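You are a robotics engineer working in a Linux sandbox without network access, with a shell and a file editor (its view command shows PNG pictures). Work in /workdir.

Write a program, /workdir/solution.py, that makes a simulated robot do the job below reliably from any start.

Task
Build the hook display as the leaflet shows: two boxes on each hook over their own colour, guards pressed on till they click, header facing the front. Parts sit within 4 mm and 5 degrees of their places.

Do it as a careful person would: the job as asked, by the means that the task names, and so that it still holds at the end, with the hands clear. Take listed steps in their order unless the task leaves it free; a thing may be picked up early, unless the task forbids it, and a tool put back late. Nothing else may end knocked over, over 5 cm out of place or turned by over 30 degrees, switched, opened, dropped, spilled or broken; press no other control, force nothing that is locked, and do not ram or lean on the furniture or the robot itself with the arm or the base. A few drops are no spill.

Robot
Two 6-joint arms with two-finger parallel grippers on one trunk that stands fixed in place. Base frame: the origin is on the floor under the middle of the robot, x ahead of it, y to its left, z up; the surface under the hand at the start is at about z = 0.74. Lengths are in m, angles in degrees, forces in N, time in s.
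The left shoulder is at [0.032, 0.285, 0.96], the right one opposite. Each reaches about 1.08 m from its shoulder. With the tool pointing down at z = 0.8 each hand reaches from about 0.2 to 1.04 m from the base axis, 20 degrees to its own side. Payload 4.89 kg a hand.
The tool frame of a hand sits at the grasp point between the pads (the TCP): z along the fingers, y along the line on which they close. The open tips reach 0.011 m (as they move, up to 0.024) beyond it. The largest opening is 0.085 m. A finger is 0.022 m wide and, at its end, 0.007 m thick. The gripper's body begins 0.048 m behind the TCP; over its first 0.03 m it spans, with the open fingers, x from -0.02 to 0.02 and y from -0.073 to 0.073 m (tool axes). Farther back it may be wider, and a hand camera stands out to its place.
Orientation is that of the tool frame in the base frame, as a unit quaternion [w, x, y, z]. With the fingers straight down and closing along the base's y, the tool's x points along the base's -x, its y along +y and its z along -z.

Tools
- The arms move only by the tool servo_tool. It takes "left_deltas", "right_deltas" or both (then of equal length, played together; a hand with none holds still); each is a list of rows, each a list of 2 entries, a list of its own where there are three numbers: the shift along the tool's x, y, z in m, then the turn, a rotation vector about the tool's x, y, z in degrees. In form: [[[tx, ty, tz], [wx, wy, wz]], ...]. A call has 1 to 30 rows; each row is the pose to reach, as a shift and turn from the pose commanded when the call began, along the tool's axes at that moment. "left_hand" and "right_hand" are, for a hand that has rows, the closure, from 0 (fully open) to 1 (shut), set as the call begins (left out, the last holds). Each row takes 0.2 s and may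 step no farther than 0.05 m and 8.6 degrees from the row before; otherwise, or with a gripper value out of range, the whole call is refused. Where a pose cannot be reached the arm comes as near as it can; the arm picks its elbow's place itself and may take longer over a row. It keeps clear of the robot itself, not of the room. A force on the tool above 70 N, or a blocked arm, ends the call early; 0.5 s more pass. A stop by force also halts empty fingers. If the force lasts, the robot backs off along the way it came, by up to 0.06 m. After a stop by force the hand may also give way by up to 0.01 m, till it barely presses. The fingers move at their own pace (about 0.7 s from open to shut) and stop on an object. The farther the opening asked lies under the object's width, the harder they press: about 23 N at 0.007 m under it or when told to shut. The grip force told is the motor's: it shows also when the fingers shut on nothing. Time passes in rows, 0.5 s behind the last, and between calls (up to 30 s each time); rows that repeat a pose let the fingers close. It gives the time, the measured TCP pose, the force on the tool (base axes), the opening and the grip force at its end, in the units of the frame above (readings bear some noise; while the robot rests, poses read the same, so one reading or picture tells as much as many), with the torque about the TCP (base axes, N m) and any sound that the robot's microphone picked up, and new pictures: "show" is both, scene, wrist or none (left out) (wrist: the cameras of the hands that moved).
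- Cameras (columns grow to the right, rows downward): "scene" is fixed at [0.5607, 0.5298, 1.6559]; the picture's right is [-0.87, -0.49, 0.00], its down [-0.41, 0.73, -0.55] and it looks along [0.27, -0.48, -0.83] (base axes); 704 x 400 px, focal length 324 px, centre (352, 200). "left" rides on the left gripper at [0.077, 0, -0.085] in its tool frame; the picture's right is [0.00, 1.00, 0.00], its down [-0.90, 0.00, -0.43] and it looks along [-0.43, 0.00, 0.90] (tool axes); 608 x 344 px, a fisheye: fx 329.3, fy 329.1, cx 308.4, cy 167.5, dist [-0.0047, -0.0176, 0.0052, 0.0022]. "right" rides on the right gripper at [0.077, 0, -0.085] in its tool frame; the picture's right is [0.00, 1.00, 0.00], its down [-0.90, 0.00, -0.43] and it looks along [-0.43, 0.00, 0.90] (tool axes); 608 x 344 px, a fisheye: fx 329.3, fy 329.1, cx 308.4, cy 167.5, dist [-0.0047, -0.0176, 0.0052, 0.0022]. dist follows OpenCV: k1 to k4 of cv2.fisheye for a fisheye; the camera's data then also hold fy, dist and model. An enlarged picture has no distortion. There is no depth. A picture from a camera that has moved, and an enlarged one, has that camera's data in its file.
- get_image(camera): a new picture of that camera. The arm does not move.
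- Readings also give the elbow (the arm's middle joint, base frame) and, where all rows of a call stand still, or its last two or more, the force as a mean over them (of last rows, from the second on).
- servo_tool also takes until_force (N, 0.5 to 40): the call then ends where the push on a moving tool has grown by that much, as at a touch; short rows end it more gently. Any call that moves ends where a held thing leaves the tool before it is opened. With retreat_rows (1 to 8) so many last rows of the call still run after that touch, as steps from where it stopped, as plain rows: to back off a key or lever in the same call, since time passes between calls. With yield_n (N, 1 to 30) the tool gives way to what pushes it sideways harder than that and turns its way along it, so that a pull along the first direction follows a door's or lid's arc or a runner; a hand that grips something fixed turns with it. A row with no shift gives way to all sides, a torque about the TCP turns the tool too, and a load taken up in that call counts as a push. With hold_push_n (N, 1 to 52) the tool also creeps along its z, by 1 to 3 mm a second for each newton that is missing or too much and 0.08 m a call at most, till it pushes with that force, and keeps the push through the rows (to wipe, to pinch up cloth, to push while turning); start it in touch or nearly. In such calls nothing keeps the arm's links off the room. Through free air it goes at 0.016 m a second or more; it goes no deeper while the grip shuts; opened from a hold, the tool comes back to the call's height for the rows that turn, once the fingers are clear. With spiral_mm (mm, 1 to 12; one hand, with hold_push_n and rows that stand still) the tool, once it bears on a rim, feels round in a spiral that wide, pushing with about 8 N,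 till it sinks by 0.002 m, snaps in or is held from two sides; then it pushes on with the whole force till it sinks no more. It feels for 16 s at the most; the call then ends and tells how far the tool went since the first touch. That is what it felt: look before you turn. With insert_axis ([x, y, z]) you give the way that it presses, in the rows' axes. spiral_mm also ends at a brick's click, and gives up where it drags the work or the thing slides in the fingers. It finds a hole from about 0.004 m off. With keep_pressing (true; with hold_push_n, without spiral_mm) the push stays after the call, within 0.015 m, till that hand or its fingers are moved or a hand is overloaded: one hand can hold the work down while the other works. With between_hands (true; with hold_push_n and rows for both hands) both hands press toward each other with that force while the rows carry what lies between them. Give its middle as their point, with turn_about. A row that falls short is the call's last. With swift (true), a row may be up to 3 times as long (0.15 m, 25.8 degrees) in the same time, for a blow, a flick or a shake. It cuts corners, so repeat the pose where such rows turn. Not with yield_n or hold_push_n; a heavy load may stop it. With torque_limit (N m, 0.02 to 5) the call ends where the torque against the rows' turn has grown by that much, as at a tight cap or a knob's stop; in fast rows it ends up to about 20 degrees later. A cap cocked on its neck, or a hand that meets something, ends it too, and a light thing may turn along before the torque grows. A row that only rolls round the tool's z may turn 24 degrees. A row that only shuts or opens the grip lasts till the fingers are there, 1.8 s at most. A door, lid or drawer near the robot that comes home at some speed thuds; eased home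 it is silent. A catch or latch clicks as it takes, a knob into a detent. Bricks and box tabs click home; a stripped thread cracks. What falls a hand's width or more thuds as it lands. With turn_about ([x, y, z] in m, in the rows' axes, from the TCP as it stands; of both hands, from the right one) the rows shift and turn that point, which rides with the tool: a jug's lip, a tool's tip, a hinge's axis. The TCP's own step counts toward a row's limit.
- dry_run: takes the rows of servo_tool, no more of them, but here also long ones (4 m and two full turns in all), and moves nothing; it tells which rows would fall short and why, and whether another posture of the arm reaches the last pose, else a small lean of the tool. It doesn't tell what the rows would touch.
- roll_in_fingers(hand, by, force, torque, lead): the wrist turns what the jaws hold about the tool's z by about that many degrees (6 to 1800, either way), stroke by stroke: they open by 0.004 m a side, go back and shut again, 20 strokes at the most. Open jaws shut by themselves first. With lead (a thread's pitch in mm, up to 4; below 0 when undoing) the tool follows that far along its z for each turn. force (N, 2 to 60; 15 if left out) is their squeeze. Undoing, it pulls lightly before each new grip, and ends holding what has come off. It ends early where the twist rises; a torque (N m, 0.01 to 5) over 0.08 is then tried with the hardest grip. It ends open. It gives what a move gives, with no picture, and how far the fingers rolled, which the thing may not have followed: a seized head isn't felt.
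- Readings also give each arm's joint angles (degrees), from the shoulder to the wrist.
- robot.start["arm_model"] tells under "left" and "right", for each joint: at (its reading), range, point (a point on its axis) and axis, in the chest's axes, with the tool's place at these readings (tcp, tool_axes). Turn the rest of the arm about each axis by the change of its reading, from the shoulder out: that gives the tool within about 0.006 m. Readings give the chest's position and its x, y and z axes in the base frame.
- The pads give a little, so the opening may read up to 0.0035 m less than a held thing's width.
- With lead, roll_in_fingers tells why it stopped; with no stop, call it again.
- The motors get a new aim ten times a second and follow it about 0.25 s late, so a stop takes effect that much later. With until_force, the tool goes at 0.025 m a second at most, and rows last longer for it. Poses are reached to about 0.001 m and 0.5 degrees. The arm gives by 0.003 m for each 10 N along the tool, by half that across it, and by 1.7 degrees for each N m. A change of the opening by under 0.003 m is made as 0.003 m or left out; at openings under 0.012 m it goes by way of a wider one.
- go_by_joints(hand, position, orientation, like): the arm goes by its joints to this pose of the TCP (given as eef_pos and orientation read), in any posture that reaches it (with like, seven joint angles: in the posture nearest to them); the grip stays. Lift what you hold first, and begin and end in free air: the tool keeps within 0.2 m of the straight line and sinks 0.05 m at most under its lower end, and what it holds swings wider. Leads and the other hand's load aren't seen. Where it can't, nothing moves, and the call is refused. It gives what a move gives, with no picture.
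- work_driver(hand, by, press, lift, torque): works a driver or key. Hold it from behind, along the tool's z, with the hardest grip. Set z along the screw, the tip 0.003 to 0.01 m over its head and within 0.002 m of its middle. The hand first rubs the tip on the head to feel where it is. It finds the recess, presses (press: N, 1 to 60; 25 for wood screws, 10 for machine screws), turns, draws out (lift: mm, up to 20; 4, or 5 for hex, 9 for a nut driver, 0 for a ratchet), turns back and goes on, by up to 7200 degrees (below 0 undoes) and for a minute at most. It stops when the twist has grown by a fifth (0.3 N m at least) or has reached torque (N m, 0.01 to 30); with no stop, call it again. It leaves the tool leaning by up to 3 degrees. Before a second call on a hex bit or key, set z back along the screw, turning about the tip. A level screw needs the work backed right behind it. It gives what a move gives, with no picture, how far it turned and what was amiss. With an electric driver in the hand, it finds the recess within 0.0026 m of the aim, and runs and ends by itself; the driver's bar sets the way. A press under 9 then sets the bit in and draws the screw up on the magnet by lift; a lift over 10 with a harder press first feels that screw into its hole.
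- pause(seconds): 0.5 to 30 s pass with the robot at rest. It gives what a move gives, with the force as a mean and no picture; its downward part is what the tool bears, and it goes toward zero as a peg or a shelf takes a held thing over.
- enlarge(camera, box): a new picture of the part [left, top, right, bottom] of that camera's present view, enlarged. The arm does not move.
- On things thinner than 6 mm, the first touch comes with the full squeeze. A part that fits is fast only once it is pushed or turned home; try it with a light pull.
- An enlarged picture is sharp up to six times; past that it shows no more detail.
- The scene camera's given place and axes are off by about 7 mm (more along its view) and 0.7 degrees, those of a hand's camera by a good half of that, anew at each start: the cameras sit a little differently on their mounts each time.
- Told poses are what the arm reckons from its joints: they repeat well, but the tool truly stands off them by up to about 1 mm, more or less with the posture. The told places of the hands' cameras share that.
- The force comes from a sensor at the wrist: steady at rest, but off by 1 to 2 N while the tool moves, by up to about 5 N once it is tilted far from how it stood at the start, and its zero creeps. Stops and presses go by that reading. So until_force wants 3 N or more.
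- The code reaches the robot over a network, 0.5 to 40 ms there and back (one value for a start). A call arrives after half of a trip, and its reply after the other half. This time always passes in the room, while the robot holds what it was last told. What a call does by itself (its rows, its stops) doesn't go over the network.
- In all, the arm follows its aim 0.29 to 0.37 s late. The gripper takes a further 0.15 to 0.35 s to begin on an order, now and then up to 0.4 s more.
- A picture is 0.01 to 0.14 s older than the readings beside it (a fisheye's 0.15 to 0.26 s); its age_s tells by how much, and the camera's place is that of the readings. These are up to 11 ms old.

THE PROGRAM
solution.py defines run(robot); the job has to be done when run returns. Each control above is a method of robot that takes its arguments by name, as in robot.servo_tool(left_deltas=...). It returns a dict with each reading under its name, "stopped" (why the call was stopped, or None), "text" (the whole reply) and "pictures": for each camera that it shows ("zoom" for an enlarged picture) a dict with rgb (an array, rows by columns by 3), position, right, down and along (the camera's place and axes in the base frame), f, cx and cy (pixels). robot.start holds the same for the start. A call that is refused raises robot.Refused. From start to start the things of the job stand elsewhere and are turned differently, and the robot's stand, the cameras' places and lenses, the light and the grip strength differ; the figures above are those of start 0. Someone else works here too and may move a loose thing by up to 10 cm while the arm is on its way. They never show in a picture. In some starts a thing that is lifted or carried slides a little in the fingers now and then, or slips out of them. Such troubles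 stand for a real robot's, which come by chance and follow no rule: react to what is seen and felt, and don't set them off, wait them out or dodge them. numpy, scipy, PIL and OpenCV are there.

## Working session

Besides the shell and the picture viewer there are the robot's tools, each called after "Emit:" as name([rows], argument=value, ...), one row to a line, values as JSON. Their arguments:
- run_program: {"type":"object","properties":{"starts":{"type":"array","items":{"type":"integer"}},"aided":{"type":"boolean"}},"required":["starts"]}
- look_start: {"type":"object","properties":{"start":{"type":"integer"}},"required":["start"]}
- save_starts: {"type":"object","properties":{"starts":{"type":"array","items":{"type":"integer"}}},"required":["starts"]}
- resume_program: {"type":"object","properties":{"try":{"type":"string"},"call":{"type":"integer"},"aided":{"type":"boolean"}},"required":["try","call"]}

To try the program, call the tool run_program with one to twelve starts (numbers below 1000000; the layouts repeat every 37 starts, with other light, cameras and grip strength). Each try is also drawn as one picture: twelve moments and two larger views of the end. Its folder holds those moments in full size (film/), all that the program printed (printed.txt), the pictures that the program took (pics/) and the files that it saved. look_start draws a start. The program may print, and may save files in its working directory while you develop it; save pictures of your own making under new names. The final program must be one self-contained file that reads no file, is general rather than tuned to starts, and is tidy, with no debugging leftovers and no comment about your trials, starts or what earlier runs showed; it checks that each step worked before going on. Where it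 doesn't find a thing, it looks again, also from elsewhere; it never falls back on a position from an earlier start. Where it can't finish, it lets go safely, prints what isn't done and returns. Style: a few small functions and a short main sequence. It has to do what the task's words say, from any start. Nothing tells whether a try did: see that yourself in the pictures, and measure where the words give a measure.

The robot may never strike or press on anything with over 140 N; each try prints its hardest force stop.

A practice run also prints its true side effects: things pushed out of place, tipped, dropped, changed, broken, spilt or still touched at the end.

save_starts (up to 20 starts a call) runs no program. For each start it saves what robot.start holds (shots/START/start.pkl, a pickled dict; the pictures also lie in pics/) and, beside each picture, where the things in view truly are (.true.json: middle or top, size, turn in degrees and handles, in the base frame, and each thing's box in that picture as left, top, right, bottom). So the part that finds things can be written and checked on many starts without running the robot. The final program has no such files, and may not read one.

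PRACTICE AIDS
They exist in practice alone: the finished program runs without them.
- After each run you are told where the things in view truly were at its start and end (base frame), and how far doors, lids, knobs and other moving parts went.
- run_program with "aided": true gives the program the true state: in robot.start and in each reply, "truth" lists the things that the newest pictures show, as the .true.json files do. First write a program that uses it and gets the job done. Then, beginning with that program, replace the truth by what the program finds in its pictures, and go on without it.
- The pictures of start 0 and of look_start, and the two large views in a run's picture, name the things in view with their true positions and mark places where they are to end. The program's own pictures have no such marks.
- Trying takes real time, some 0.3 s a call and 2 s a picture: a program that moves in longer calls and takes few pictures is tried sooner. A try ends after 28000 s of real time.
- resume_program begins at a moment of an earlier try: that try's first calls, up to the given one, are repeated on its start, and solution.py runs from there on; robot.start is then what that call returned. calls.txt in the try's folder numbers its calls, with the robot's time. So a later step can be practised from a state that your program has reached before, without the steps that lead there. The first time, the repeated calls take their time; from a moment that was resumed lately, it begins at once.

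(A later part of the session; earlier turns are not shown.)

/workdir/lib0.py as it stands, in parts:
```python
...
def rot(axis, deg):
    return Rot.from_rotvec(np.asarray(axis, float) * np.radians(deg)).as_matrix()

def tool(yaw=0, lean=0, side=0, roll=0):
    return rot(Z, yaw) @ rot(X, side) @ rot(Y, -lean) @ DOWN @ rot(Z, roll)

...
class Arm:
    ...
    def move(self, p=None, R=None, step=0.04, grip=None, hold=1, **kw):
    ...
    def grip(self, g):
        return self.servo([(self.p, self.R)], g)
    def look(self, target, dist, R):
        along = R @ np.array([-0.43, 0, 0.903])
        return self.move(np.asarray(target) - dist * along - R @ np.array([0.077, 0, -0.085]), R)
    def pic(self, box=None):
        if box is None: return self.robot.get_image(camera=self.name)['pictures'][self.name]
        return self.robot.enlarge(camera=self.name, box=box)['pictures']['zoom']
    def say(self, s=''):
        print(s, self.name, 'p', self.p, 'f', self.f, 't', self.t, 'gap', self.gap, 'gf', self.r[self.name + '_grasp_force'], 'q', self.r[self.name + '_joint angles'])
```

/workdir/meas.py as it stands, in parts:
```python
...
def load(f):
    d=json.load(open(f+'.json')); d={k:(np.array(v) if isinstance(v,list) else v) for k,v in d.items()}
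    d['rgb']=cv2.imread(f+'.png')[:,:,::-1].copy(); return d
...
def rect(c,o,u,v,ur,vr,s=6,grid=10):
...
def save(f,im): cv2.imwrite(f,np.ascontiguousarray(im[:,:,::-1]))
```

View /workdir/runs/008_start10/film.png

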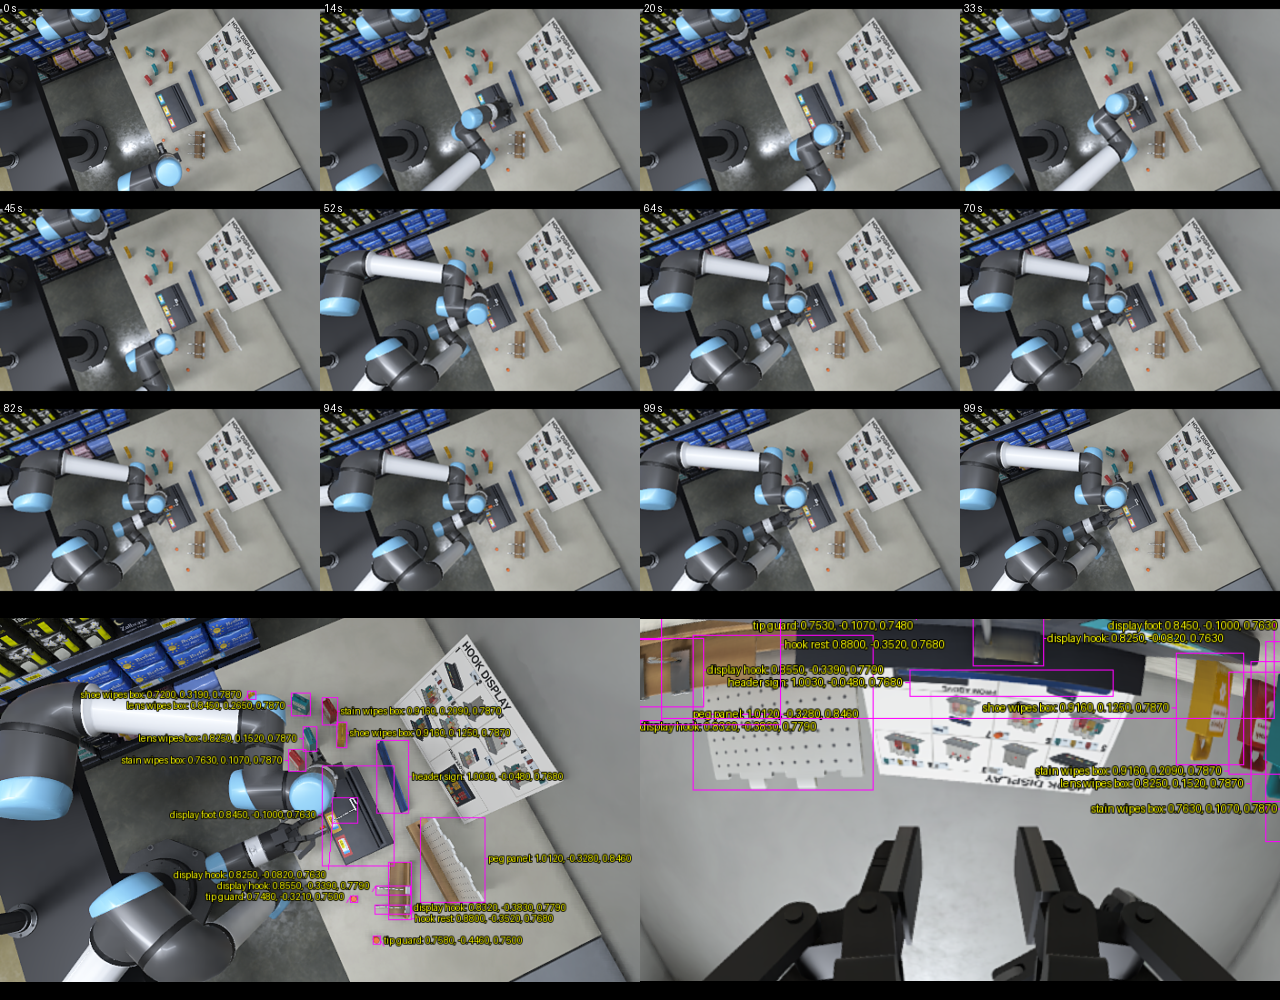

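```bash
cd /workdir; cat > exp.py <<'EOF'
def boxes(r): return [t for t in r['truth'] if 'box' in t['name']]
def run(robot):
    L, R = Arm(robot, 'left'), Arm(robot, 'right')
    L.move([0.62, 0.25, 1.05], tool(0, 10)); r = robot.get_image(camera='left')
    n = 0
    for cyc in range(10):
        bs = [b for b in boxes(L.r if cyc else r) if b['tilt'] < 3 and abs(b['centre'][2] - 0.787) < 0.002 and abs((b['yaw'] + 180) % 180 - 90) < 45 and b['centre'][0] < 0.85]
        if not bs: break
        b = min(bs, key=lambda b: b['centre'][0]); yaw = b['yaw'] % 180 - 90
        T = tool(yaw, 10); o = np.array(b['centre']); p = o + [0, 0, 0.012]
        def rel(s):
            c = min(boxes(L.r), key=lambda b: np.linalg.norm(np.array(b['centre']) - L.p))
            d = np.array(c['centre']) - L.p + 0.012 * Z
            print(' ', s, L.r['clock'], (d * 1000).round(), c['tilt'], c['yaw'], L.gap, L.r['left_grasp_force']) if np.linalg.norm(d) > 0.0017 or c['tilt'] > 0 else None
        L.move(p + 0.1 * Z, T, grip=0.066); L.move(p, T); L.grip(0.042); print(cyc, L.r['clock'], L.r['left_grasp_force']); rel('grip')
        for q in (p + 0.11 * Z, p + [0.0, 0.12, 0.11], p + 0.11 * Z, p + 0.02 * Z):
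            r = L.move(q, T); rel('mv')
            if L.gap < 0.045: break
        if L.gap > 0.045: L.move(p, T, until_force=5); L.grip(0.066)
        L.move(L.p + 0.12 * Z)
EOF
cat lib0.py exp.py > solution.py
```

```text
(no output)
```

Emit:
run_program(starts=[5,10,18,12,0,1,2,3], aided=true)

```text
start 5: the program ran to its end; ended at 151 s after 102 calls; force stops 0; side effects: none; picture: runs/009_start5/film.png
truly, at the start (base frame, m): peg panel middle [0.994, -0.21, 0.835], turned -101.0 degrees; header sign middle [0.922, 0.211, 0.768], turned -58.0 degrees; display hook middle [0.8, -0.244, 0.779], turned -90.0 degrees; lens wipes box middle [0.691, 0.261, 0.787], turned -87.0 degrees; lens wipes box middle [0.777, 0.339, 0.787], turned -155.0 degrees; display hook middle [0.8, -0.294, 0.779], turned -90.0 degrees; shoe wipes box middle [0.746, 0.217, 0.787], turned -56.0 degrees; shoe wipes box middle [0.775, 0.123, 0.787], turned -91.0 degrees; display hook middle [0.8, -0.344, 0.779], turned -90.0 degrees; stain wipes box middle [0.707, 0.143, 0.787], turned 177.0 degrees; stain wipes box middle [0.822, 0.259, 0.787], turned -70.0 degrees; tip guard middle [0.683, -0.222, 0.75], turned 144.0 degrees; tip guard middle [0.721, -0.27, 0.75], turned -96.0 degrees; tip guard middle [0.784, -0.431, 0.75], turned -86.0 degrees; hook rest middle [0.828, -0.294, 0.768], turned -90.0 degrees; display foot middle [0.795, -0.05, 0.763], turned -90.0 degrees
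truly, at the end (base frame, m): peg panel middle [0.994, -0.21, 0.835], turned -101.0 degrees; header sign middle [0.922, 0.211, 0.768], turned -58.0 degrees; display hook middle [0.8, -0.244, 0.779], turned -90.0 degrees; lens wipes box middle [0.69, 0.258, 0.787], turned -88.0 degrees; lens wipes box middle [0.777, 0.339, 0.787], turned -155.0 degrees; display hook middle [0.8, -0.294, 0.779], turned -90.0 degrees; shoe wipes box middle [0.746, 0.217, 0.787], turned -56.0 degrees; shoe wipes box middle [0.775, 0.123, 0.787], turned -91.0 degrees; display hook middle [0.8, -0.344, 0.779], turned -90.0 degrees; stain wipes box middle [0.707, 0.143, 0.787], turned 177.0 degrees; stain wipes box middle [0.822, 0.259, 0.787], turned -70.0 degrees; tip guard middle [0.683, -0.222, 0.75], turned 144.0 degrees; tip guard middle [0.721, -0.27, 0.75], turned -96.0 degrees; tip guard middle [0.784, -0.431, 0.75], turned -86.0 degrees; display foot middle [0.795, -0.05, 0.763], turned -90.0 degrees; hook rest middle [0.828, -0.294, 0.768], turned -90.0 degrees
0 6.6 37.7
1 21.5 38.4
2 36.7 32.3
3 51.3 35.3
4 66.3 32.5
5 81.0 34.6
6 95.8 35.6
7 110.8 32.0
  mv 112.2 [-1. -0. -1.] 1 -88.0 0.0476 32.0
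  mv 113.7 [-0.  0. -1.] 1 -88.0 0.0476 31.6
  mv 115.3 [-1.  0. -1.] 1 -88.0 0.0476 31.9
8 125.6 31.8
  grip 125.6 [-0.  0. -0.] 1 -88.0 0.0476 31.8
  mv 127.0 [ 0. -1.  1.] 1 -88.0 0.0476 31.6
  mv 128.4 [-0. -1.  0.] 1 -88.0 0.0476 32.8
  mv 131.5 [-0. -1. -0.] 1 -88.0 0.0476 31.7
9 140.4 34.7

start 10: the program ran to its end; ended at 148 s after 102 calls; force stops 0; side effects: none; picture: runs/009_start10/film.png
truly, at the start (base frame, m): peg panel middle [1.012, -0.323, 0.835], turned -88.0 degrees; header sign middle [1.003, -0.048, 0.768], turned 84.0 degrees; display hook middle [0.879, -0.295, 0.779], turned -118.0 degrees; lens wipes box middle [0.825, 0.152, 0.787], turned -90.0 degrees; lens wipes box middle [0.845, 0.265, 0.787], turned -51.0 degrees; display hook middle [0.855, -0.339, 0.779], turned -118.0 degrees; shoe wipes box middle [0.72, 0.319, 0.787], turned -88.0 degrees; shoe wipes box middle [0.916, 0.125, 0.787], turned -118.0 degrees; display hook middle [0.832, -0.383, 0.779], turned -118.0 degrees; stain wipes box middle [0.763, 0.107, 0.787], turned -76.0 degrees; stain wipes box middle [0.916, 0.209, 0.787], turned -84.0 degrees; tip guard middle [0.7, -0.244, 0.75], turned -55.0 degrees; tip guard middle [0.748, -0.321, 0.75], turned -120.0 degrees; tip guard middle [0.758, -0.446, 0.75], turned 49.0 degrees; hook rest middle [0.88, -0.352, 0.768], turned -118.0 degrees; display foot middle [0.845, -0.1, 0.763], turned -90.0 degrees
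truly, at the end (base frame, m): peg panel middle [1.012, -0.323, 0.835], turned -88.0 degrees; header sign middle [1.003, -0.048, 0.768], turned 84.0 degrees; display hook middle [0.879, -0.295, 0.779], turned -118.0 degrees; lens wipes box middle [0.825, 0.152, 0.787], turned -90.0 degrees; lens wipes box middle [0.845, 0.265, 0.787], turned -51.0 degrees; display hook middle [0.855, -0.339, 0.779], turned -118.0 degrees; shoe wipes box middle [0.72, 0.319, 0.787], turned -88.0 degrees; shoe wipes box middle [0.916, 0.125, 0.787], turned -118.0 degrees; display hook middle [0.832, -0.383, 0.779], turned -118.0 degrees; stain wipes box middle [0.763, 0.107, 0.787], turned -76.0 degrees; stain wipes box middle [0.916, 0.209, 0.787], turned -84.0 degrees; tip guard middle [0.7, -0.244, 0.75], turned -55.0 degrees; tip guard middle [0.748, -0.321, 0.75], turned -120.0 degrees; tip guard middle [0.758, -0.446, 0.75], turned 49.0 degrees; hook rest middle [0.88, -0.352, 0.768], turned -118.0 degrees; display foot middle [0.845, -0.1, 0.763], turned -90.0 degrees
0 6.3 16.9
1 21.4 17.2
2 36.1 17.0
3 50.5 17.1
  mv 56.4 [ 0.  0. -1.] 1 -88.0 0.0489 17.0
4 64.9 17.4
  grip 64.9 [ 2. -0. -1.] 0 -88.0 0.0489 17.4
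5 79.5 17.6
  mv 84.1 [ 1. -0.  0.] 1 -88.0 0.0489 17.5
6 94.2 17.2
  mv 98.5 [-0. -0.  0.] 1 -88.0 0.0489 16.6
  mv 99.9 [ 0.  0. -0.] 1 -88.0 0.0489 16.6
7 108.5 17.0
  mv 111.5 [-2.  0. -1.] 0 -88.0 0.0489 16.9
8 123.3 17.3
  mv 126.1 [-1.  0. -0.] 1 -88.0 0.0489 16.5
9 137.7 17.3

start 18: the program ran to its end; ended at 158 s after 102 calls; force stops 0; side effects: none; picture: runs/009_start18/film.png
truly, at the start (base frame, m): peg panel middle [0.959, -0.369, 0.835], turned -94.0 degrees; header sign middle [0.961, 0.005, 0.768], turned -73.0 degrees; display hook middle [0.819, -0.341, 0.779], turned -103.0 degrees; lens wipes box middle [0.769, 0.229, 0.787], turned -82.0 degrees; lens wipes box middle [0.784, 0.336, 0.787], turned -129.0 degrees; display hook middle [0.808, -0.39, 0.779], turned -103.0 degrees; shoe wipes box middle [0.713, 0.172, 0.787], turned -142.0 degrees; shoe wipes box middle [0.829, 0.091, 0.787], turned -113.0 degrees; display hook middle [0.796, -0.439, 0.779], turned -103.0 degrees; stain wipes box middle [0.742, 0.087, 0.787], turned -76.0 degrees; stain wipes box middle [0.847, 0.233, 0.787], turned -114.0 degrees; tip guard middle [0.704, -0.317, 0.75], turned 76.0 degrees; tip guard middle [0.729, -0.278, 0.75], turned -113.0 degrees; tip guard middle [0.648, -0.396, 0.75], turned -86.0 degrees; display foot middle [0.795, -0.1, 0.763], turned -90.0 degrees; hook rest middle [0.835, -0.396, 0.768], turned -103.0 degrees
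truly, at the end (base frame, m): peg panel middle [0.959, -0.369, 0.835], turned -94.0 degrees; header sign middle [0.961, 0.005, 0.768], turned -73.0 degrees; display hook middle [0.819, -0.341, 0.779], turned -103.0 degrees; lens wipes box middle [0.769, 0.229, 0.787], turned -82.0 degrees; lens wipes box middle [0.784, 0.336, 0.787], turned -129.0 degrees; display hook middle [0.808, -0.39, 0.779], turned -103.0 degrees; shoe wipes box middle [0.713, 0.172, 0.787], turned -142.0 degrees; shoe wipes box middle [0.829, 0.091, 0.787], turned -113.0 degrees; display hook middle [0.796, -0.439, 0.779], turned -103.0 degrees; stain wipes box middle [0.742, 0.087, 0.787], turned -76.0 degrees; stain wipes box middle [0.847, 0.233, 0.787], turned -114.0 degrees; tip guard middle [0.704, -0.317, 0.75], turned 76.0 degrees; tip guard middle [0.729, -0.278, 0.75], turned -113.0 degrees; tip guard middle [0.648, -0.396, 0.75], turned -86.0 degrees; display foot middle [0.795, -0.1, 0.763], turned -90.0 degrees; hook rest middle [0.835, -0.396, 0.768], turned -103.0 degrees
0 7.3 23.5
  mv 8.8 [ 0. -0. -1.] 1 -76.0 0.0488 23.6
  mv 11.8 [ 0.  1. -0.] 1 -76.0 0.0488 23.4
1 22.9 23.9
2 38.8 23.7
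3 54.2 24.0
4 69.8 23.3
  mv 71.4 [0. 0. 0.] 1 -76.0 0.0488 23.4
5 85.3 23.3
6 100.4 23.3
7 116.1 24.0
8 131.7 24.1
  mv 133.2 [ 0.  0. -1.] 1 -77.0 0.0488 23.8
9 147.0 23.6

start 12: the program ran to its end; ended at 156 s after 102 calls; force stops 0; side effects: none; picture: runs/009_start12/film.png
truly, at the start (base frame, m): peg panel middle [1.002, -0.33, 0.835], turned -87.0 degrees; header sign middle [0.978, -0.066, 0.768], turned -89.0 degrees; display hook middle [0.802, -0.304, 0.779], turned -87.0 degrees; lens wipes box middle [0.667, 0.182, 0.787], turned -73.0 degrees; lens wipes box middle [0.743, 0.242, 0.787], turned -58.0 degrees; display hook middle [0.804, -0.354, 0.779], turned -87.0 degrees; shoe wipes box middle [0.706, 0.372, 0.787], turned -54.0 degrees; shoe wipes box middle [0.945, 0.09, 0.787], turned 2.0 degrees; display hook middle [0.807, -0.404, 0.779], turned -87.0 degrees; stain wipes box middle [0.675, 0.06, 0.787], turned -104.0 degrees; stain wipes box middle [0.823, 0.292, 0.787], turned -57.0 degrees; tip guard middle [0.722, -0.208, 0.75], turned -113.0 degrees; tip guard middle [0.703, -0.32, 0.75], turned -97.0 degrees; tip guard middle [0.696, -0.42, 0.75], turned -125.0 degrees; display foot middle [0.795, -0.05, 0.763], turned -90.0 degrees; hook rest middle [0.832, -0.353, 0.768], turned -87.0 degrees
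truly, at the end (base frame, m): peg panel middle [1.002, -0.33, 0.835], turned -87.0 degrees; header sign middle [0.978, -0.066, 0.768], turned -89.0 degrees; display hook middle [0.802, -0.304, 0.779], turned -87.0 degrees; lens wipes box middle [0.665, 0.18, 0.787], turned -72.0 degrees; lens wipes box middle [0.743, 0.242, 0.787], turned -58.0 degrees; display hook middle [0.804, -0.354, 0.779], turned -87.0 degrees; shoe wipes box middle [0.706, 0.372, 0.787], turned -54.0 degrees; shoe wipes box middle [0.945, 0.09, 0.787], turned 2.0 degrees; display hook middle [0.807, -0.404, 0.779], turned -87.0 degrees; stain wipes box middle [0.675, 0.06, 0.787], turned -104.0 degrees; stain wipes box middle [0.823, 0.292, 0.787], turned -57.0 degrees; tip guard middle [0.722, -0.208, 0.75], turned -113.0 degrees; tip guard middle [0.703, -0.32, 0.75], turned -97.0 degrees; tip guard middle [0.696, -0.42, 0.75], turned -125.0 degrees; display foot middle [0.795, -0.05, 0.763], turned -90.0 degrees; hook rest middle [0.832, -0.353, 0.768], turned -87.0 degrees
0 6.8 19.8
1 22.2 20.3
2 37.7 20.0
  mv 39.1 [-0. -0. -0.] 1 -73.0 0.0488 19.9
3 52.6 19.8
4 68.2 19.8
5 84.1 20.0
  mv 85.5 [-2.  0. -0.] 0 -73.0 0.0488 20.0
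  mv 90.2 [-2. -1.  0.] 0 -73.0 0.0488 19.1
6 99.3 19.9
7 114.7 19.8
8 130.2 19.7
9 145.3 20.3
  mv 148.3 [ 0. -0. -0.] 1 -72.0 0.0488 19.8

start 0: the program ran to its end; ended at 149 s after 102 calls; force stops 0; side effects: none; picture: runs/009_start0/film.png
truly, at the start (base frame, m): peg panel middle [0.981, -0.313, 0.835], turned -74.0 degrees; header sign middle [0.943, -0.042, 0.768], turned 101.0 degrees; display hook middle [0.772, -0.291, 0.779], turned -76.0 degrees; lens wipes box middle [0.739, 0.234, 0.787], turned -117.0 degrees; lens wipes box middle [0.835, 0.348, 0.787], turned -113.0 degrees; display hook middle [0.784, -0.339, 0.779], turned -76.0 degrees; shoe wipes box middle [0.693, 0.377, 0.787], turned -45.0 degrees; shoe wipes box middle [0.866, 0.162, 0.787], turned -113.0 degrees; display hook middle [0.796, -0.388, 0.779], turned -76.0 degrees; stain wipes box middle [0.662, 0.063, 0.787], turned -107.0 degrees; stain wipes box middle [0.796, 0.231, 0.787], turned -73.0 degrees; tip guard middle [0.639, -0.223, 0.75], turned -139.0 degrees; tip guard middle [0.786, -0.225, 0.75], turned -112.0 degrees; tip guard middle [0.642, -0.31, 0.75], turned -122.0 degrees; display foot middle [0.795, -0.05, 0.763], turned -90.0 degrees; hook rest middle [0.811, -0.333, 0.768], turned -76.0 degrees
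truly, at the end (base frame, m): peg panel middle [0.981, -0.313, 0.835], turned -74.0 degrees; header sign middle [0.943, -0.042, 0.768], turned 101.0 degrees; display hook middle [0.772, -0.291, 0.779], turned -76.0 degrees; lens wipes box middle [0.739, 0.234, 0.787], turned -117.0 degrees; lens wipes box middle [0.835, 0.348, 0.787], turned -113.0 degrees; display hook middle [0.784, -0.339, 0.779], turned -76.0 degrees; shoe wipes box middle [0.693, 0.377, 0.787], turned -45.0 degrees; shoe wipes box middle [0.866, 0.162, 0.787], turned -113.0 degrees; display hook middle [0.796, -0.388, 0.779], turned -76.0 degrees; stain wipes box middle [0.663, 0.062, 0.787], turned -107.0 degrees; stain wipes box middle [0.796, 0.231, 0.787], turned -73.0 degrees; tip guard middle [0.639, -0.223, 0.75], turned -139.0 degrees; tip guard middle [0.786, -0.225, 0.75], turned -112.0 degrees; tip guard middle [0.642, -0.31, 0.75], turned -122.0 degrees; display foot middle [0.795, -0.05, 0.763], turned -90.0 degrees; hook rest middle [0.811, -0.333, 0.768], turned -76.0 degrees
0 7.1 17.9
1 21.8 17.6
2 36.4 17.3
3 50.9 17.5
4 65.9 21.9
  mv 68.8 [ 0.  1. -1.] 1 -107.0 0.0488 21.6
5 80.5 17.2
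  mv 82.0 [-0.  1. -1.] 1 -107.0 0.0491 17.6
  mv 83.4 [-1.  0. -1.] 1 -107.0 0.0491 18.1
6 94.8 17.7
  mv 97.7 [ 1. -0.  0.] 1 -107.0 0.0491 17.7
7 109.5 17.8
8 123.8 17.4
9 138.4 17.4
  mv 143.1 [ 1. -0.  0.] 1 -107.0 0.0491 17.8
  mv 144.5 [1. 0. 1.] 1 -107.0 0.0491 18.2

start 1: the program ran to its end; ended at 146 s after 102 calls; force stops 0; side effects: none; picture: runs/009_start1/film.png
truly, at the start (base frame, m): peg panel middle [1.012, -0.428, 0.835], turned -103.0 degrees; header sign middle [1.042, 0.027, 0.768], turned -66.0 degrees; display hook middle [0.878, -0.357, 0.779], turned -90.0 degrees; lens wipes box middle [0.726, 0.152, 0.787], turned -90.0 degrees; lens wipes box middle [0.797, 0.193, 0.787], turned -78.0 degrees; display hook middle [0.878, -0.407, 0.779], turned -90.0 degrees; shoe wipes box middle [0.875, 0.315, 0.787], turned -94.0 degrees; shoe wipes box middle [0.904, 0.082, 0.787], turned -118.0 degrees; display hook middle [0.878, -0.457, 0.779], turned -90.0 degrees; stain wipes box middle [0.74, 0.079, 0.787], turned -101.0 degrees; stain wipes box middle [0.945, 0.191, 0.787], turned -119.0 degrees; tip guard middle [0.685, -0.274, 0.75], turned -61.0 degrees; tip guard middle [0.731, -0.288, 0.75], turned 106.0 degrees; tip guard middle [0.784, -0.332, 0.75], turned -80.0 degrees; hook rest middle [0.906, -0.407, 0.768], turned -90.0 degrees; display foot middle [0.845, -0.1, 0.763], turned -90.0 degrees
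truly, at the end (base frame, m): peg panel middle [1.012, -0.428, 0.835], turned -103.0 degrees; header sign middle [1.042, 0.027, 0.768], turned -66.0 degrees; display hook middle [0.878, -0.357, 0.779], turned -90.0 degrees; lens wipes box middle [0.725, 0.143, 0.787], turned -90.0 degrees; lens wipes box middle [0.797, 0.193, 0.787], turned -78.0 degrees; display hook middle [0.878, -0.407, 0.779], turned -90.0 degrees; shoe wipes box middle [0.875, 0.315, 0.787], turned -94.0 degrees; shoe wipes box middle [0.904, 0.082, 0.787], turned -118.0 degrees; display hook middle [0.878, -0.457, 0.779], turned -90.0 degrees; stain wipes box middle [0.741, 0.072, 0.787], turned -100.0 degrees; stain wipes box middle [0.945, 0.191, 0.787], turned -119.0 degrees; tip guard middle [0.685, -0.274, 0.75], turned -61.0 degrees; tip guard middle [0.731, -0.288, 0.75], turned 106.0 degrees; tip guard middle [0.784, -0.332, 0.75], turned -80.0 degrees; display foot middle [0.845, -0.1, 0.763], turned -90.0 degrees; hook rest middle [0.906, -0.407, 0.768], turned -90.0 degrees
0 6.7 21.7
  mv 9.5 [-0. -1. -0.] 1 -90.0 0.0488 21.7
1 21.3 19.6
2 36.0 19.8
3 50.0 21.8
4 64.2 22.6
5 78.5 21.7
6 92.5 21.6
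  mv 96.9 [ 1. -2.  0.] 0 -90.0 0.0488 21.8
7 107.0 20.1
  mv 108.5 [-0. -1. -0.] 1 -90.0 0.0488 19.3
  mv 109.9 [-1. -0. -1.] 1 -90.0 0.0488 20.1
8 121.6 22.2
9 135.8 21.9
  mv 137.2 [ 1. -1.  0.] 1 -90.0 0.0488 22.3
  mv 138.6 [ 1. -1.  0.] 1 -90.0 0.0488 21.9
  mv 141.6 [ 0. -1.  0.] 1 -90.0 0.0488 22.5

start 2: the program ran to its end; ended at 139 s after 93 calls; force stops 0; side effects: none; picture: runs/009_start2/film.png
truly, at the start (base frame, m): peg panel middle [1.02, -0.343, 0.835], turned -82.0 degrees; header sign middle [0.963, 0.113, 0.768], turned 87.0 degrees; display hook middle [0.883, -0.275, 0.779], turned -112.0 degrees; lens wipes box middle [0.656, 0.148, 0.787], turned -100.0 degrees; lens wipes box middle [0.885, 0.252, 0.787], turned -116.0 degrees; display hook middle [0.865, -0.321, 0.779], turned -112.0 degrees; shoe wipes box middle [0.702, 0.268, 0.787], turned -14.0 degrees; shoe wipes box middle [0.886, 0.106, 0.787], turned 36.0 degrees; display hook middle [0.846, -0.368, 0.779], turned -112.0 degrees; stain wipes box middle [0.646, -0.026, 0.787], turned -86.0 degrees; stain wipes box middle [0.721, 0.134, 0.787], turned -97.0 degrees; tip guard middle [0.651, -0.233, 0.75], turned -83.0 degrees; tip guard middle [0.8, -0.424, 0.75], turned 116.0 degrees; tip guard middle [0.716, -0.368, 0.75], turned -66.0 degrees; hook rest middle [0.89, -0.331, 0.768], turned -112.0 degrees; display foot middle [0.795, -0.1, 0.763], turned -90.0 degrees
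truly, at the end (base frame, m): peg panel middle [1.02, -0.343, 0.835], turned -82.0 degrees; header sign middle [0.963, 0.113, 0.768], turned 87.0 degrees; display hook middle [0.883, -0.275, 0.779], turned -112.0 degrees; lens wipes box middle [0.656, 0.148, 0.787], turned -100.0 degrees; lens wipes box middle [0.885, 0.252, 0.787], turned -116.0 degrees; display hook middle [0.865, -0.321, 0.779], turned -112.0 degrees; shoe wipes box middle [0.702, 0.268, 0.787], turned -14.0 degrees; shoe wipes box middle [0.886, 0.106, 0.787], turned 36.0 degrees; display hook middle [0.846, -0.368, 0.779], turned -112.0 degrees; stain wipes box middle [0.655, 0.023, 0.787], turned -95.0 degrees; stain wipes box middle [0.721, 0.134, 0.787], turned -97.0 degrees; tip guard middle [0.651, -0.233, 0.75], turned -83.0 degrees; tip guard middle [0.8, -0.424, 0.75], turned 116.0 degrees; tip guard middle [0.716, -0.368, 0.75], turned -66.0 degrees; display foot middle [0.795, -0.1, 0.763], turned -90.0 degrees; hook rest middle [0.89, -0.331, 0.768], turned -112.0 degrees
0 7.1 22.3
  mv 8.6 [ 0. -1.  0.] 1 -86.0 0.0487 22.8
  mv 10.2 [ 0. -1.  0.] 1 -86.0 0.0487 22.5
1 22.1 18.0
  grip 22.1 [ 0. -1. -1.] 0 -86.0 0.0487 18.0
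STOP stopped in row 4 (left hand): the held thing left the tool; the commanded pose is now the measured one
  mv 23.4 [   8.  -12. -110.] 0 -95.0 0.0407 0.0
2 30.1 22.0
  mv 31.6 [-0. -1. -1.] 1 -95.0 0.0487 22.6
3 45.0 18.6
  mv 46.4 [ 1. -2. -0.] 0 -95.0 0.0487 19.0
  mv 47.8 [ 2. -1. -0.] 0 -96.0 0.0487 18.4
  mv 49.3 [ 1. -1. -0.] 0 -95.0 0.0487 18.7
  mv 50.7 [ 2. -1. -0.] 0 -95.0 0.0487 18.0
4 59.6 18.4
  mv 61.0 [-1. -1. -0.] 1 -96.0 0.0487 18.1
  mv 62.4 [-1. -1. -0.] 1 -96.0 0.0487 18.5
5 74.2 18.1
6 89.1 22.9
  mv 90.5 [ 0. -1. -0.] 1 -95.0 0.0487 23.1
  mv 92.2 [ 1. -1.  0.] 1 -95.0 0.0487 22.7
  mv 95.2 [ 1. -1.  0.] 1 -95.0 0.0487 22.3
7 104.1 18.4
  mv 107.2 [ 1. -1. -1.] 0 -95.0 0.0487 18.2
8 119.1 18.8
STOP stopped in row 5 (left hand): the held thing left the tool; the commanded pose is now the measured one
  mv 122.0 [  -1.  -50. -110.] 1 -95.0 0.0424 0.0
9 128.4 22.3
  grip 128.4 [ 0. -2. -1.] 0 -95.0 0.0487 22.3
  mv 131.5 [ 0. -1. -0.] 1 -95.0 0.0487 21.9

start 3: the program ran to its end; ended at 151 s after 102 calls; force stops 0; side effects: none; picture: runs/009_start3/film.png
truly, at the start (base frame, m): peg panel middle [1.006, -0.336, 0.835], turned -64.0 degrees; header sign middle [0.948, 0.099, 0.768], turned -97.0 degrees; display hook middle [0.776, -0.278, 0.779], turned -66.0 degrees; lens wipes box middle [0.66, 0.263, 0.787], turned -111.0 degrees; lens wipes box middle [0.811, 0.332, 0.787], turned -101.0 degrees; display hook middle [0.796, -0.324, 0.779], turned -66.0 degrees; shoe wipes box middle [0.659, 0.353, 0.787], turned 162.0 degrees; shoe wipes box middle [0.778, 0.177, 0.787], turned -109.0 degrees; display hook middle [0.816, -0.369, 0.779], turned -66.0 degrees; stain wipes box middle [0.852, 0.145, 0.787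], turned -98.0 degrees; stain wipes box middle [0.703, 0.174, 0.787], turned 34.0 degrees; tip guard middle [0.676, -0.175, 0.75], turned -69.0 degrees; tip guard middle [0.635, -0.208, 0.75], turned -64.0 degrees; tip guard middle [0.675, -0.336, 0.75], turned -144.0 degrees; hook rest middle [0.822, -0.312, 0.768], turned -66.0 degrees; display foot middle [0.795, -0.05, 0.763], turned -90.0 degrees
truly, at the end (base frame, m): peg panel middle [1.006, -0.336, 0.835], turned -64.0 degrees; header sign middle [0.948, 0.099, 0.768], turned -97.0 degrees; display hook middle [0.776, -0.278, 0.779], turned -66.0 degrees; lens wipes box middle [0.66, 0.263, 0.787], turned -110.0 degrees; lens wipes box middle [0.811, 0.332, 0.787], turned -101.0 degrees; display hook middle [0.796, -0.324, 0.779], turned -66.0 degrees; shoe wipes box middle [0.659, 0.353, 0.787], turned 162.0 degrees; shoe wipes box middle [0.778, 0.177, 0.787], turned -109.0 degrees; display hook middle [0.816, -0.369, 0.779], turned -66.0 degrees; stain wipes box middle [0.852, 0.145, 0.787], turned -98.0 degrees; stain wipes box middle [0.703, 0.174, 0.787], turned 34.0 degrees; tip guard middle [0.676, -0.175, 0.75], turned -69.0 degrees; tip guard middle [0.635, -0.208, 0.75], turned -64.0 degrees; tip guard middle [0.675, -0.336, 0.75], turned -144.0 degrees; hook rest middle [0.822, -0.312, 0.768], turned -66.0 degrees; display foot middle [0.795, -0.05, 0.763], turned -90.0 degrees
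0 6.8 22.2
  mv 12.9 [ 0. -0.  1.] 1 -111.0 0.0484 22.1
1 21.6 20.7
  mv 24.5 [-1.  0. -0.] 1 -111.0 0.0484 20.9
2 36.5 22.6
3 51.1 20.6
4 65.6 20.0
5 80.6 20.8
6 94.9 19.7
  mv 100.8 [ 1. -1. -1.] 0 -110.0 0.048 20.1
7 109.5 20.5
  mv 114.1 [ 0. -1. -0.] 1 -110.0 0.048 19.6
8 124.2 20.4
  mv 125.6 [-1. -0.  0.] 1 -110.0 0.048 20.5
9 138.5 20.2
```

```bash
cd /workdir; cat > exp.py <<'EOF'
def run(robot):
    L, R = Arm(robot, 'left'), Arm(robot, 'right')
    R.move([0.62, -0.2, 1.05], tool(90, 0) @ rot(Z, 0))
    R.move([0.62, -0.2, 1.05], tool(-90, 0))
    c = R.p + [0, 0, 0.06]
    L.look(c, 0.33, tool(-90, 64.5)); L.say(); R.say()
    for g in (0.085, 0.06, 0.026, 0.0):
        R.grip(g); L.pic([208, 68, 408, 268])
    R.move(R=tool(0, 0)); R.say()
    for g in (0.085, 0.06, 0.026, 0.0):
        R.grip(g); L.pic([208, 68, 408, 268])
    L.pic()
EOF
cat lib0.py exp.py > solution.py
python3 - <<'EOF'
from meas import *
ims=[]
foot={2:(.795,-.1),3:(.795,-.05),5:(.795,-.05),7:(.795,-.05),10:(.845,-.1),19:(.795,-.1),1:(.845,-.1),4:(.895,-.1),14:(.845,-.1)}
for s,f in foot.items():
    c=load(f'shots/{s}/pics/000_scene')
    im=rect(c,[f[0],f[1],0.74],-Y,X,(-700,700),(-300,600),0.42,100); ims.append(im)
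save('v/a.png',np.vstack([np.hstack(ims[i:i+3]) for i in (0,3,6)]))
EOF
```

```text
(no output)
```

Emit:
run_program(starts=[5], aided=true)

```text
start 5: the program ran to its end; ended at 28 s after 21 calls; force stops 0; side effects: none; picture: runs/010_start5/film.png
truly, at the start (base frame, m): peg panel middle [0.994, -0.21, 0.835], turned -101.0 degrees; header sign middle [0.922, 0.211, 0.768], turned -58.0 degrees; display hook middle [0.8, -0.244, 0.779], turned -90.0 degrees; lens wipes box middle [0.691, 0.261, 0.787], turned -87.0 degrees; lens wipes box middle [0.777, 0.339, 0.787], turned -155.0 degrees; display hook middle [0.8, -0.294, 0.779], turned -90.0 degrees; shoe wipes box middle [0.746, 0.217, 0.787], turned -56.0 degrees; shoe wipes box middle [0.775, 0.123, 0.787], turned -91.0 degrees; display hook middle [0.8, -0.344, 0.779], turned -90.0 degrees; stain wipes box middle [0.707, 0.143, 0.787], turned 177.0 degrees; stain wipes box middle [0.822, 0.259, 0.787], turned -70.0 degrees; tip guard middle [0.683, -0.222, 0.75], turned 144.0 degrees; tip guard middle [0.721, -0.27, 0.75], turned -96.0 degrees; tip guard middle [0.784, -0.431, 0.75], turned -86.0 degrees; hook rest middle [0.828, -0.294, 0.768], turned -90.0 degrees; display foot middle [0.795, -0.05, 0.763], turned -90.0 degrees
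truly, at the end (base frame, m): peg panel middle [0.994, -0.21, 0.835], turned -101.0 degrees; header sign middle [0.922, 0.211, 0.768], turned -58.0 degrees; display hook middle [0.8, -0.244, 0.779], turned -90.0 degrees; lens wipes box middle [0.691, 0.261, 0.787], turned -87.0 degrees; lens wipes box middle [0.777, 0.339, 0.787], turned -155.0 degrees; display hook middle [0.8, -0.294, 0.779], turned -90.0 degrees; shoe wipes box middle [0.746, 0.217, 0.787], turned -56.0 degrees; shoe wipes box middle [0.775, 0.123, 0.787], turned -91.0 degrees; display hook middle [0.8, -0.344, 0.779], turned -90.0 degrees; stain wipes box middle [0.707, 0.143, 0.787], turned 177.0 degrees; stain wipes box middle [0.822, 0.259, 0.787], turned -70.0 degrees; tip guard middle [0.683, -0.222, 0.75], turned 144.0 degrees; tip guard middle [0.721, -0.27, 0.75], turned -96.0 degrees; tip guard middle [0.784, -0.431, 0.75], turned -86.0 degrees; hook rest middle [0.828, -0.294, 0.768], turned -90.0 degrees; display foot middle [0.795, -0.05, 0.763], turned -90.0 degrees
 left p [0.6197 0.0203 1.1425] f [-0.7  0.1 -0.2] t [-0.02 -0.11  0.16] gap 0.0853 gf 0.1 q [4.8, 14.8, 0.0, 96.5, 121.8, 26.0, -78.3]
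 right p [ 0.6201 -0.2     1.0499] f [-0.8  0.8  0.3] t [-0.11 -0.12 -0.01] gap 0.0853 gf 0.0 q [8.6, 14.0, 0.0, 87.9, 102.0, 90.0, 98.7]
 right p [ 0.62   -0.2001  1.05  ] f [-1.2  0.4  0.2] t [-0.06 -0.17 -0.02] gap 0.0 gf 32.6 q [8.6, 13.9, 0.0, 88.0, 102.1, 90.0, 8.3]
```

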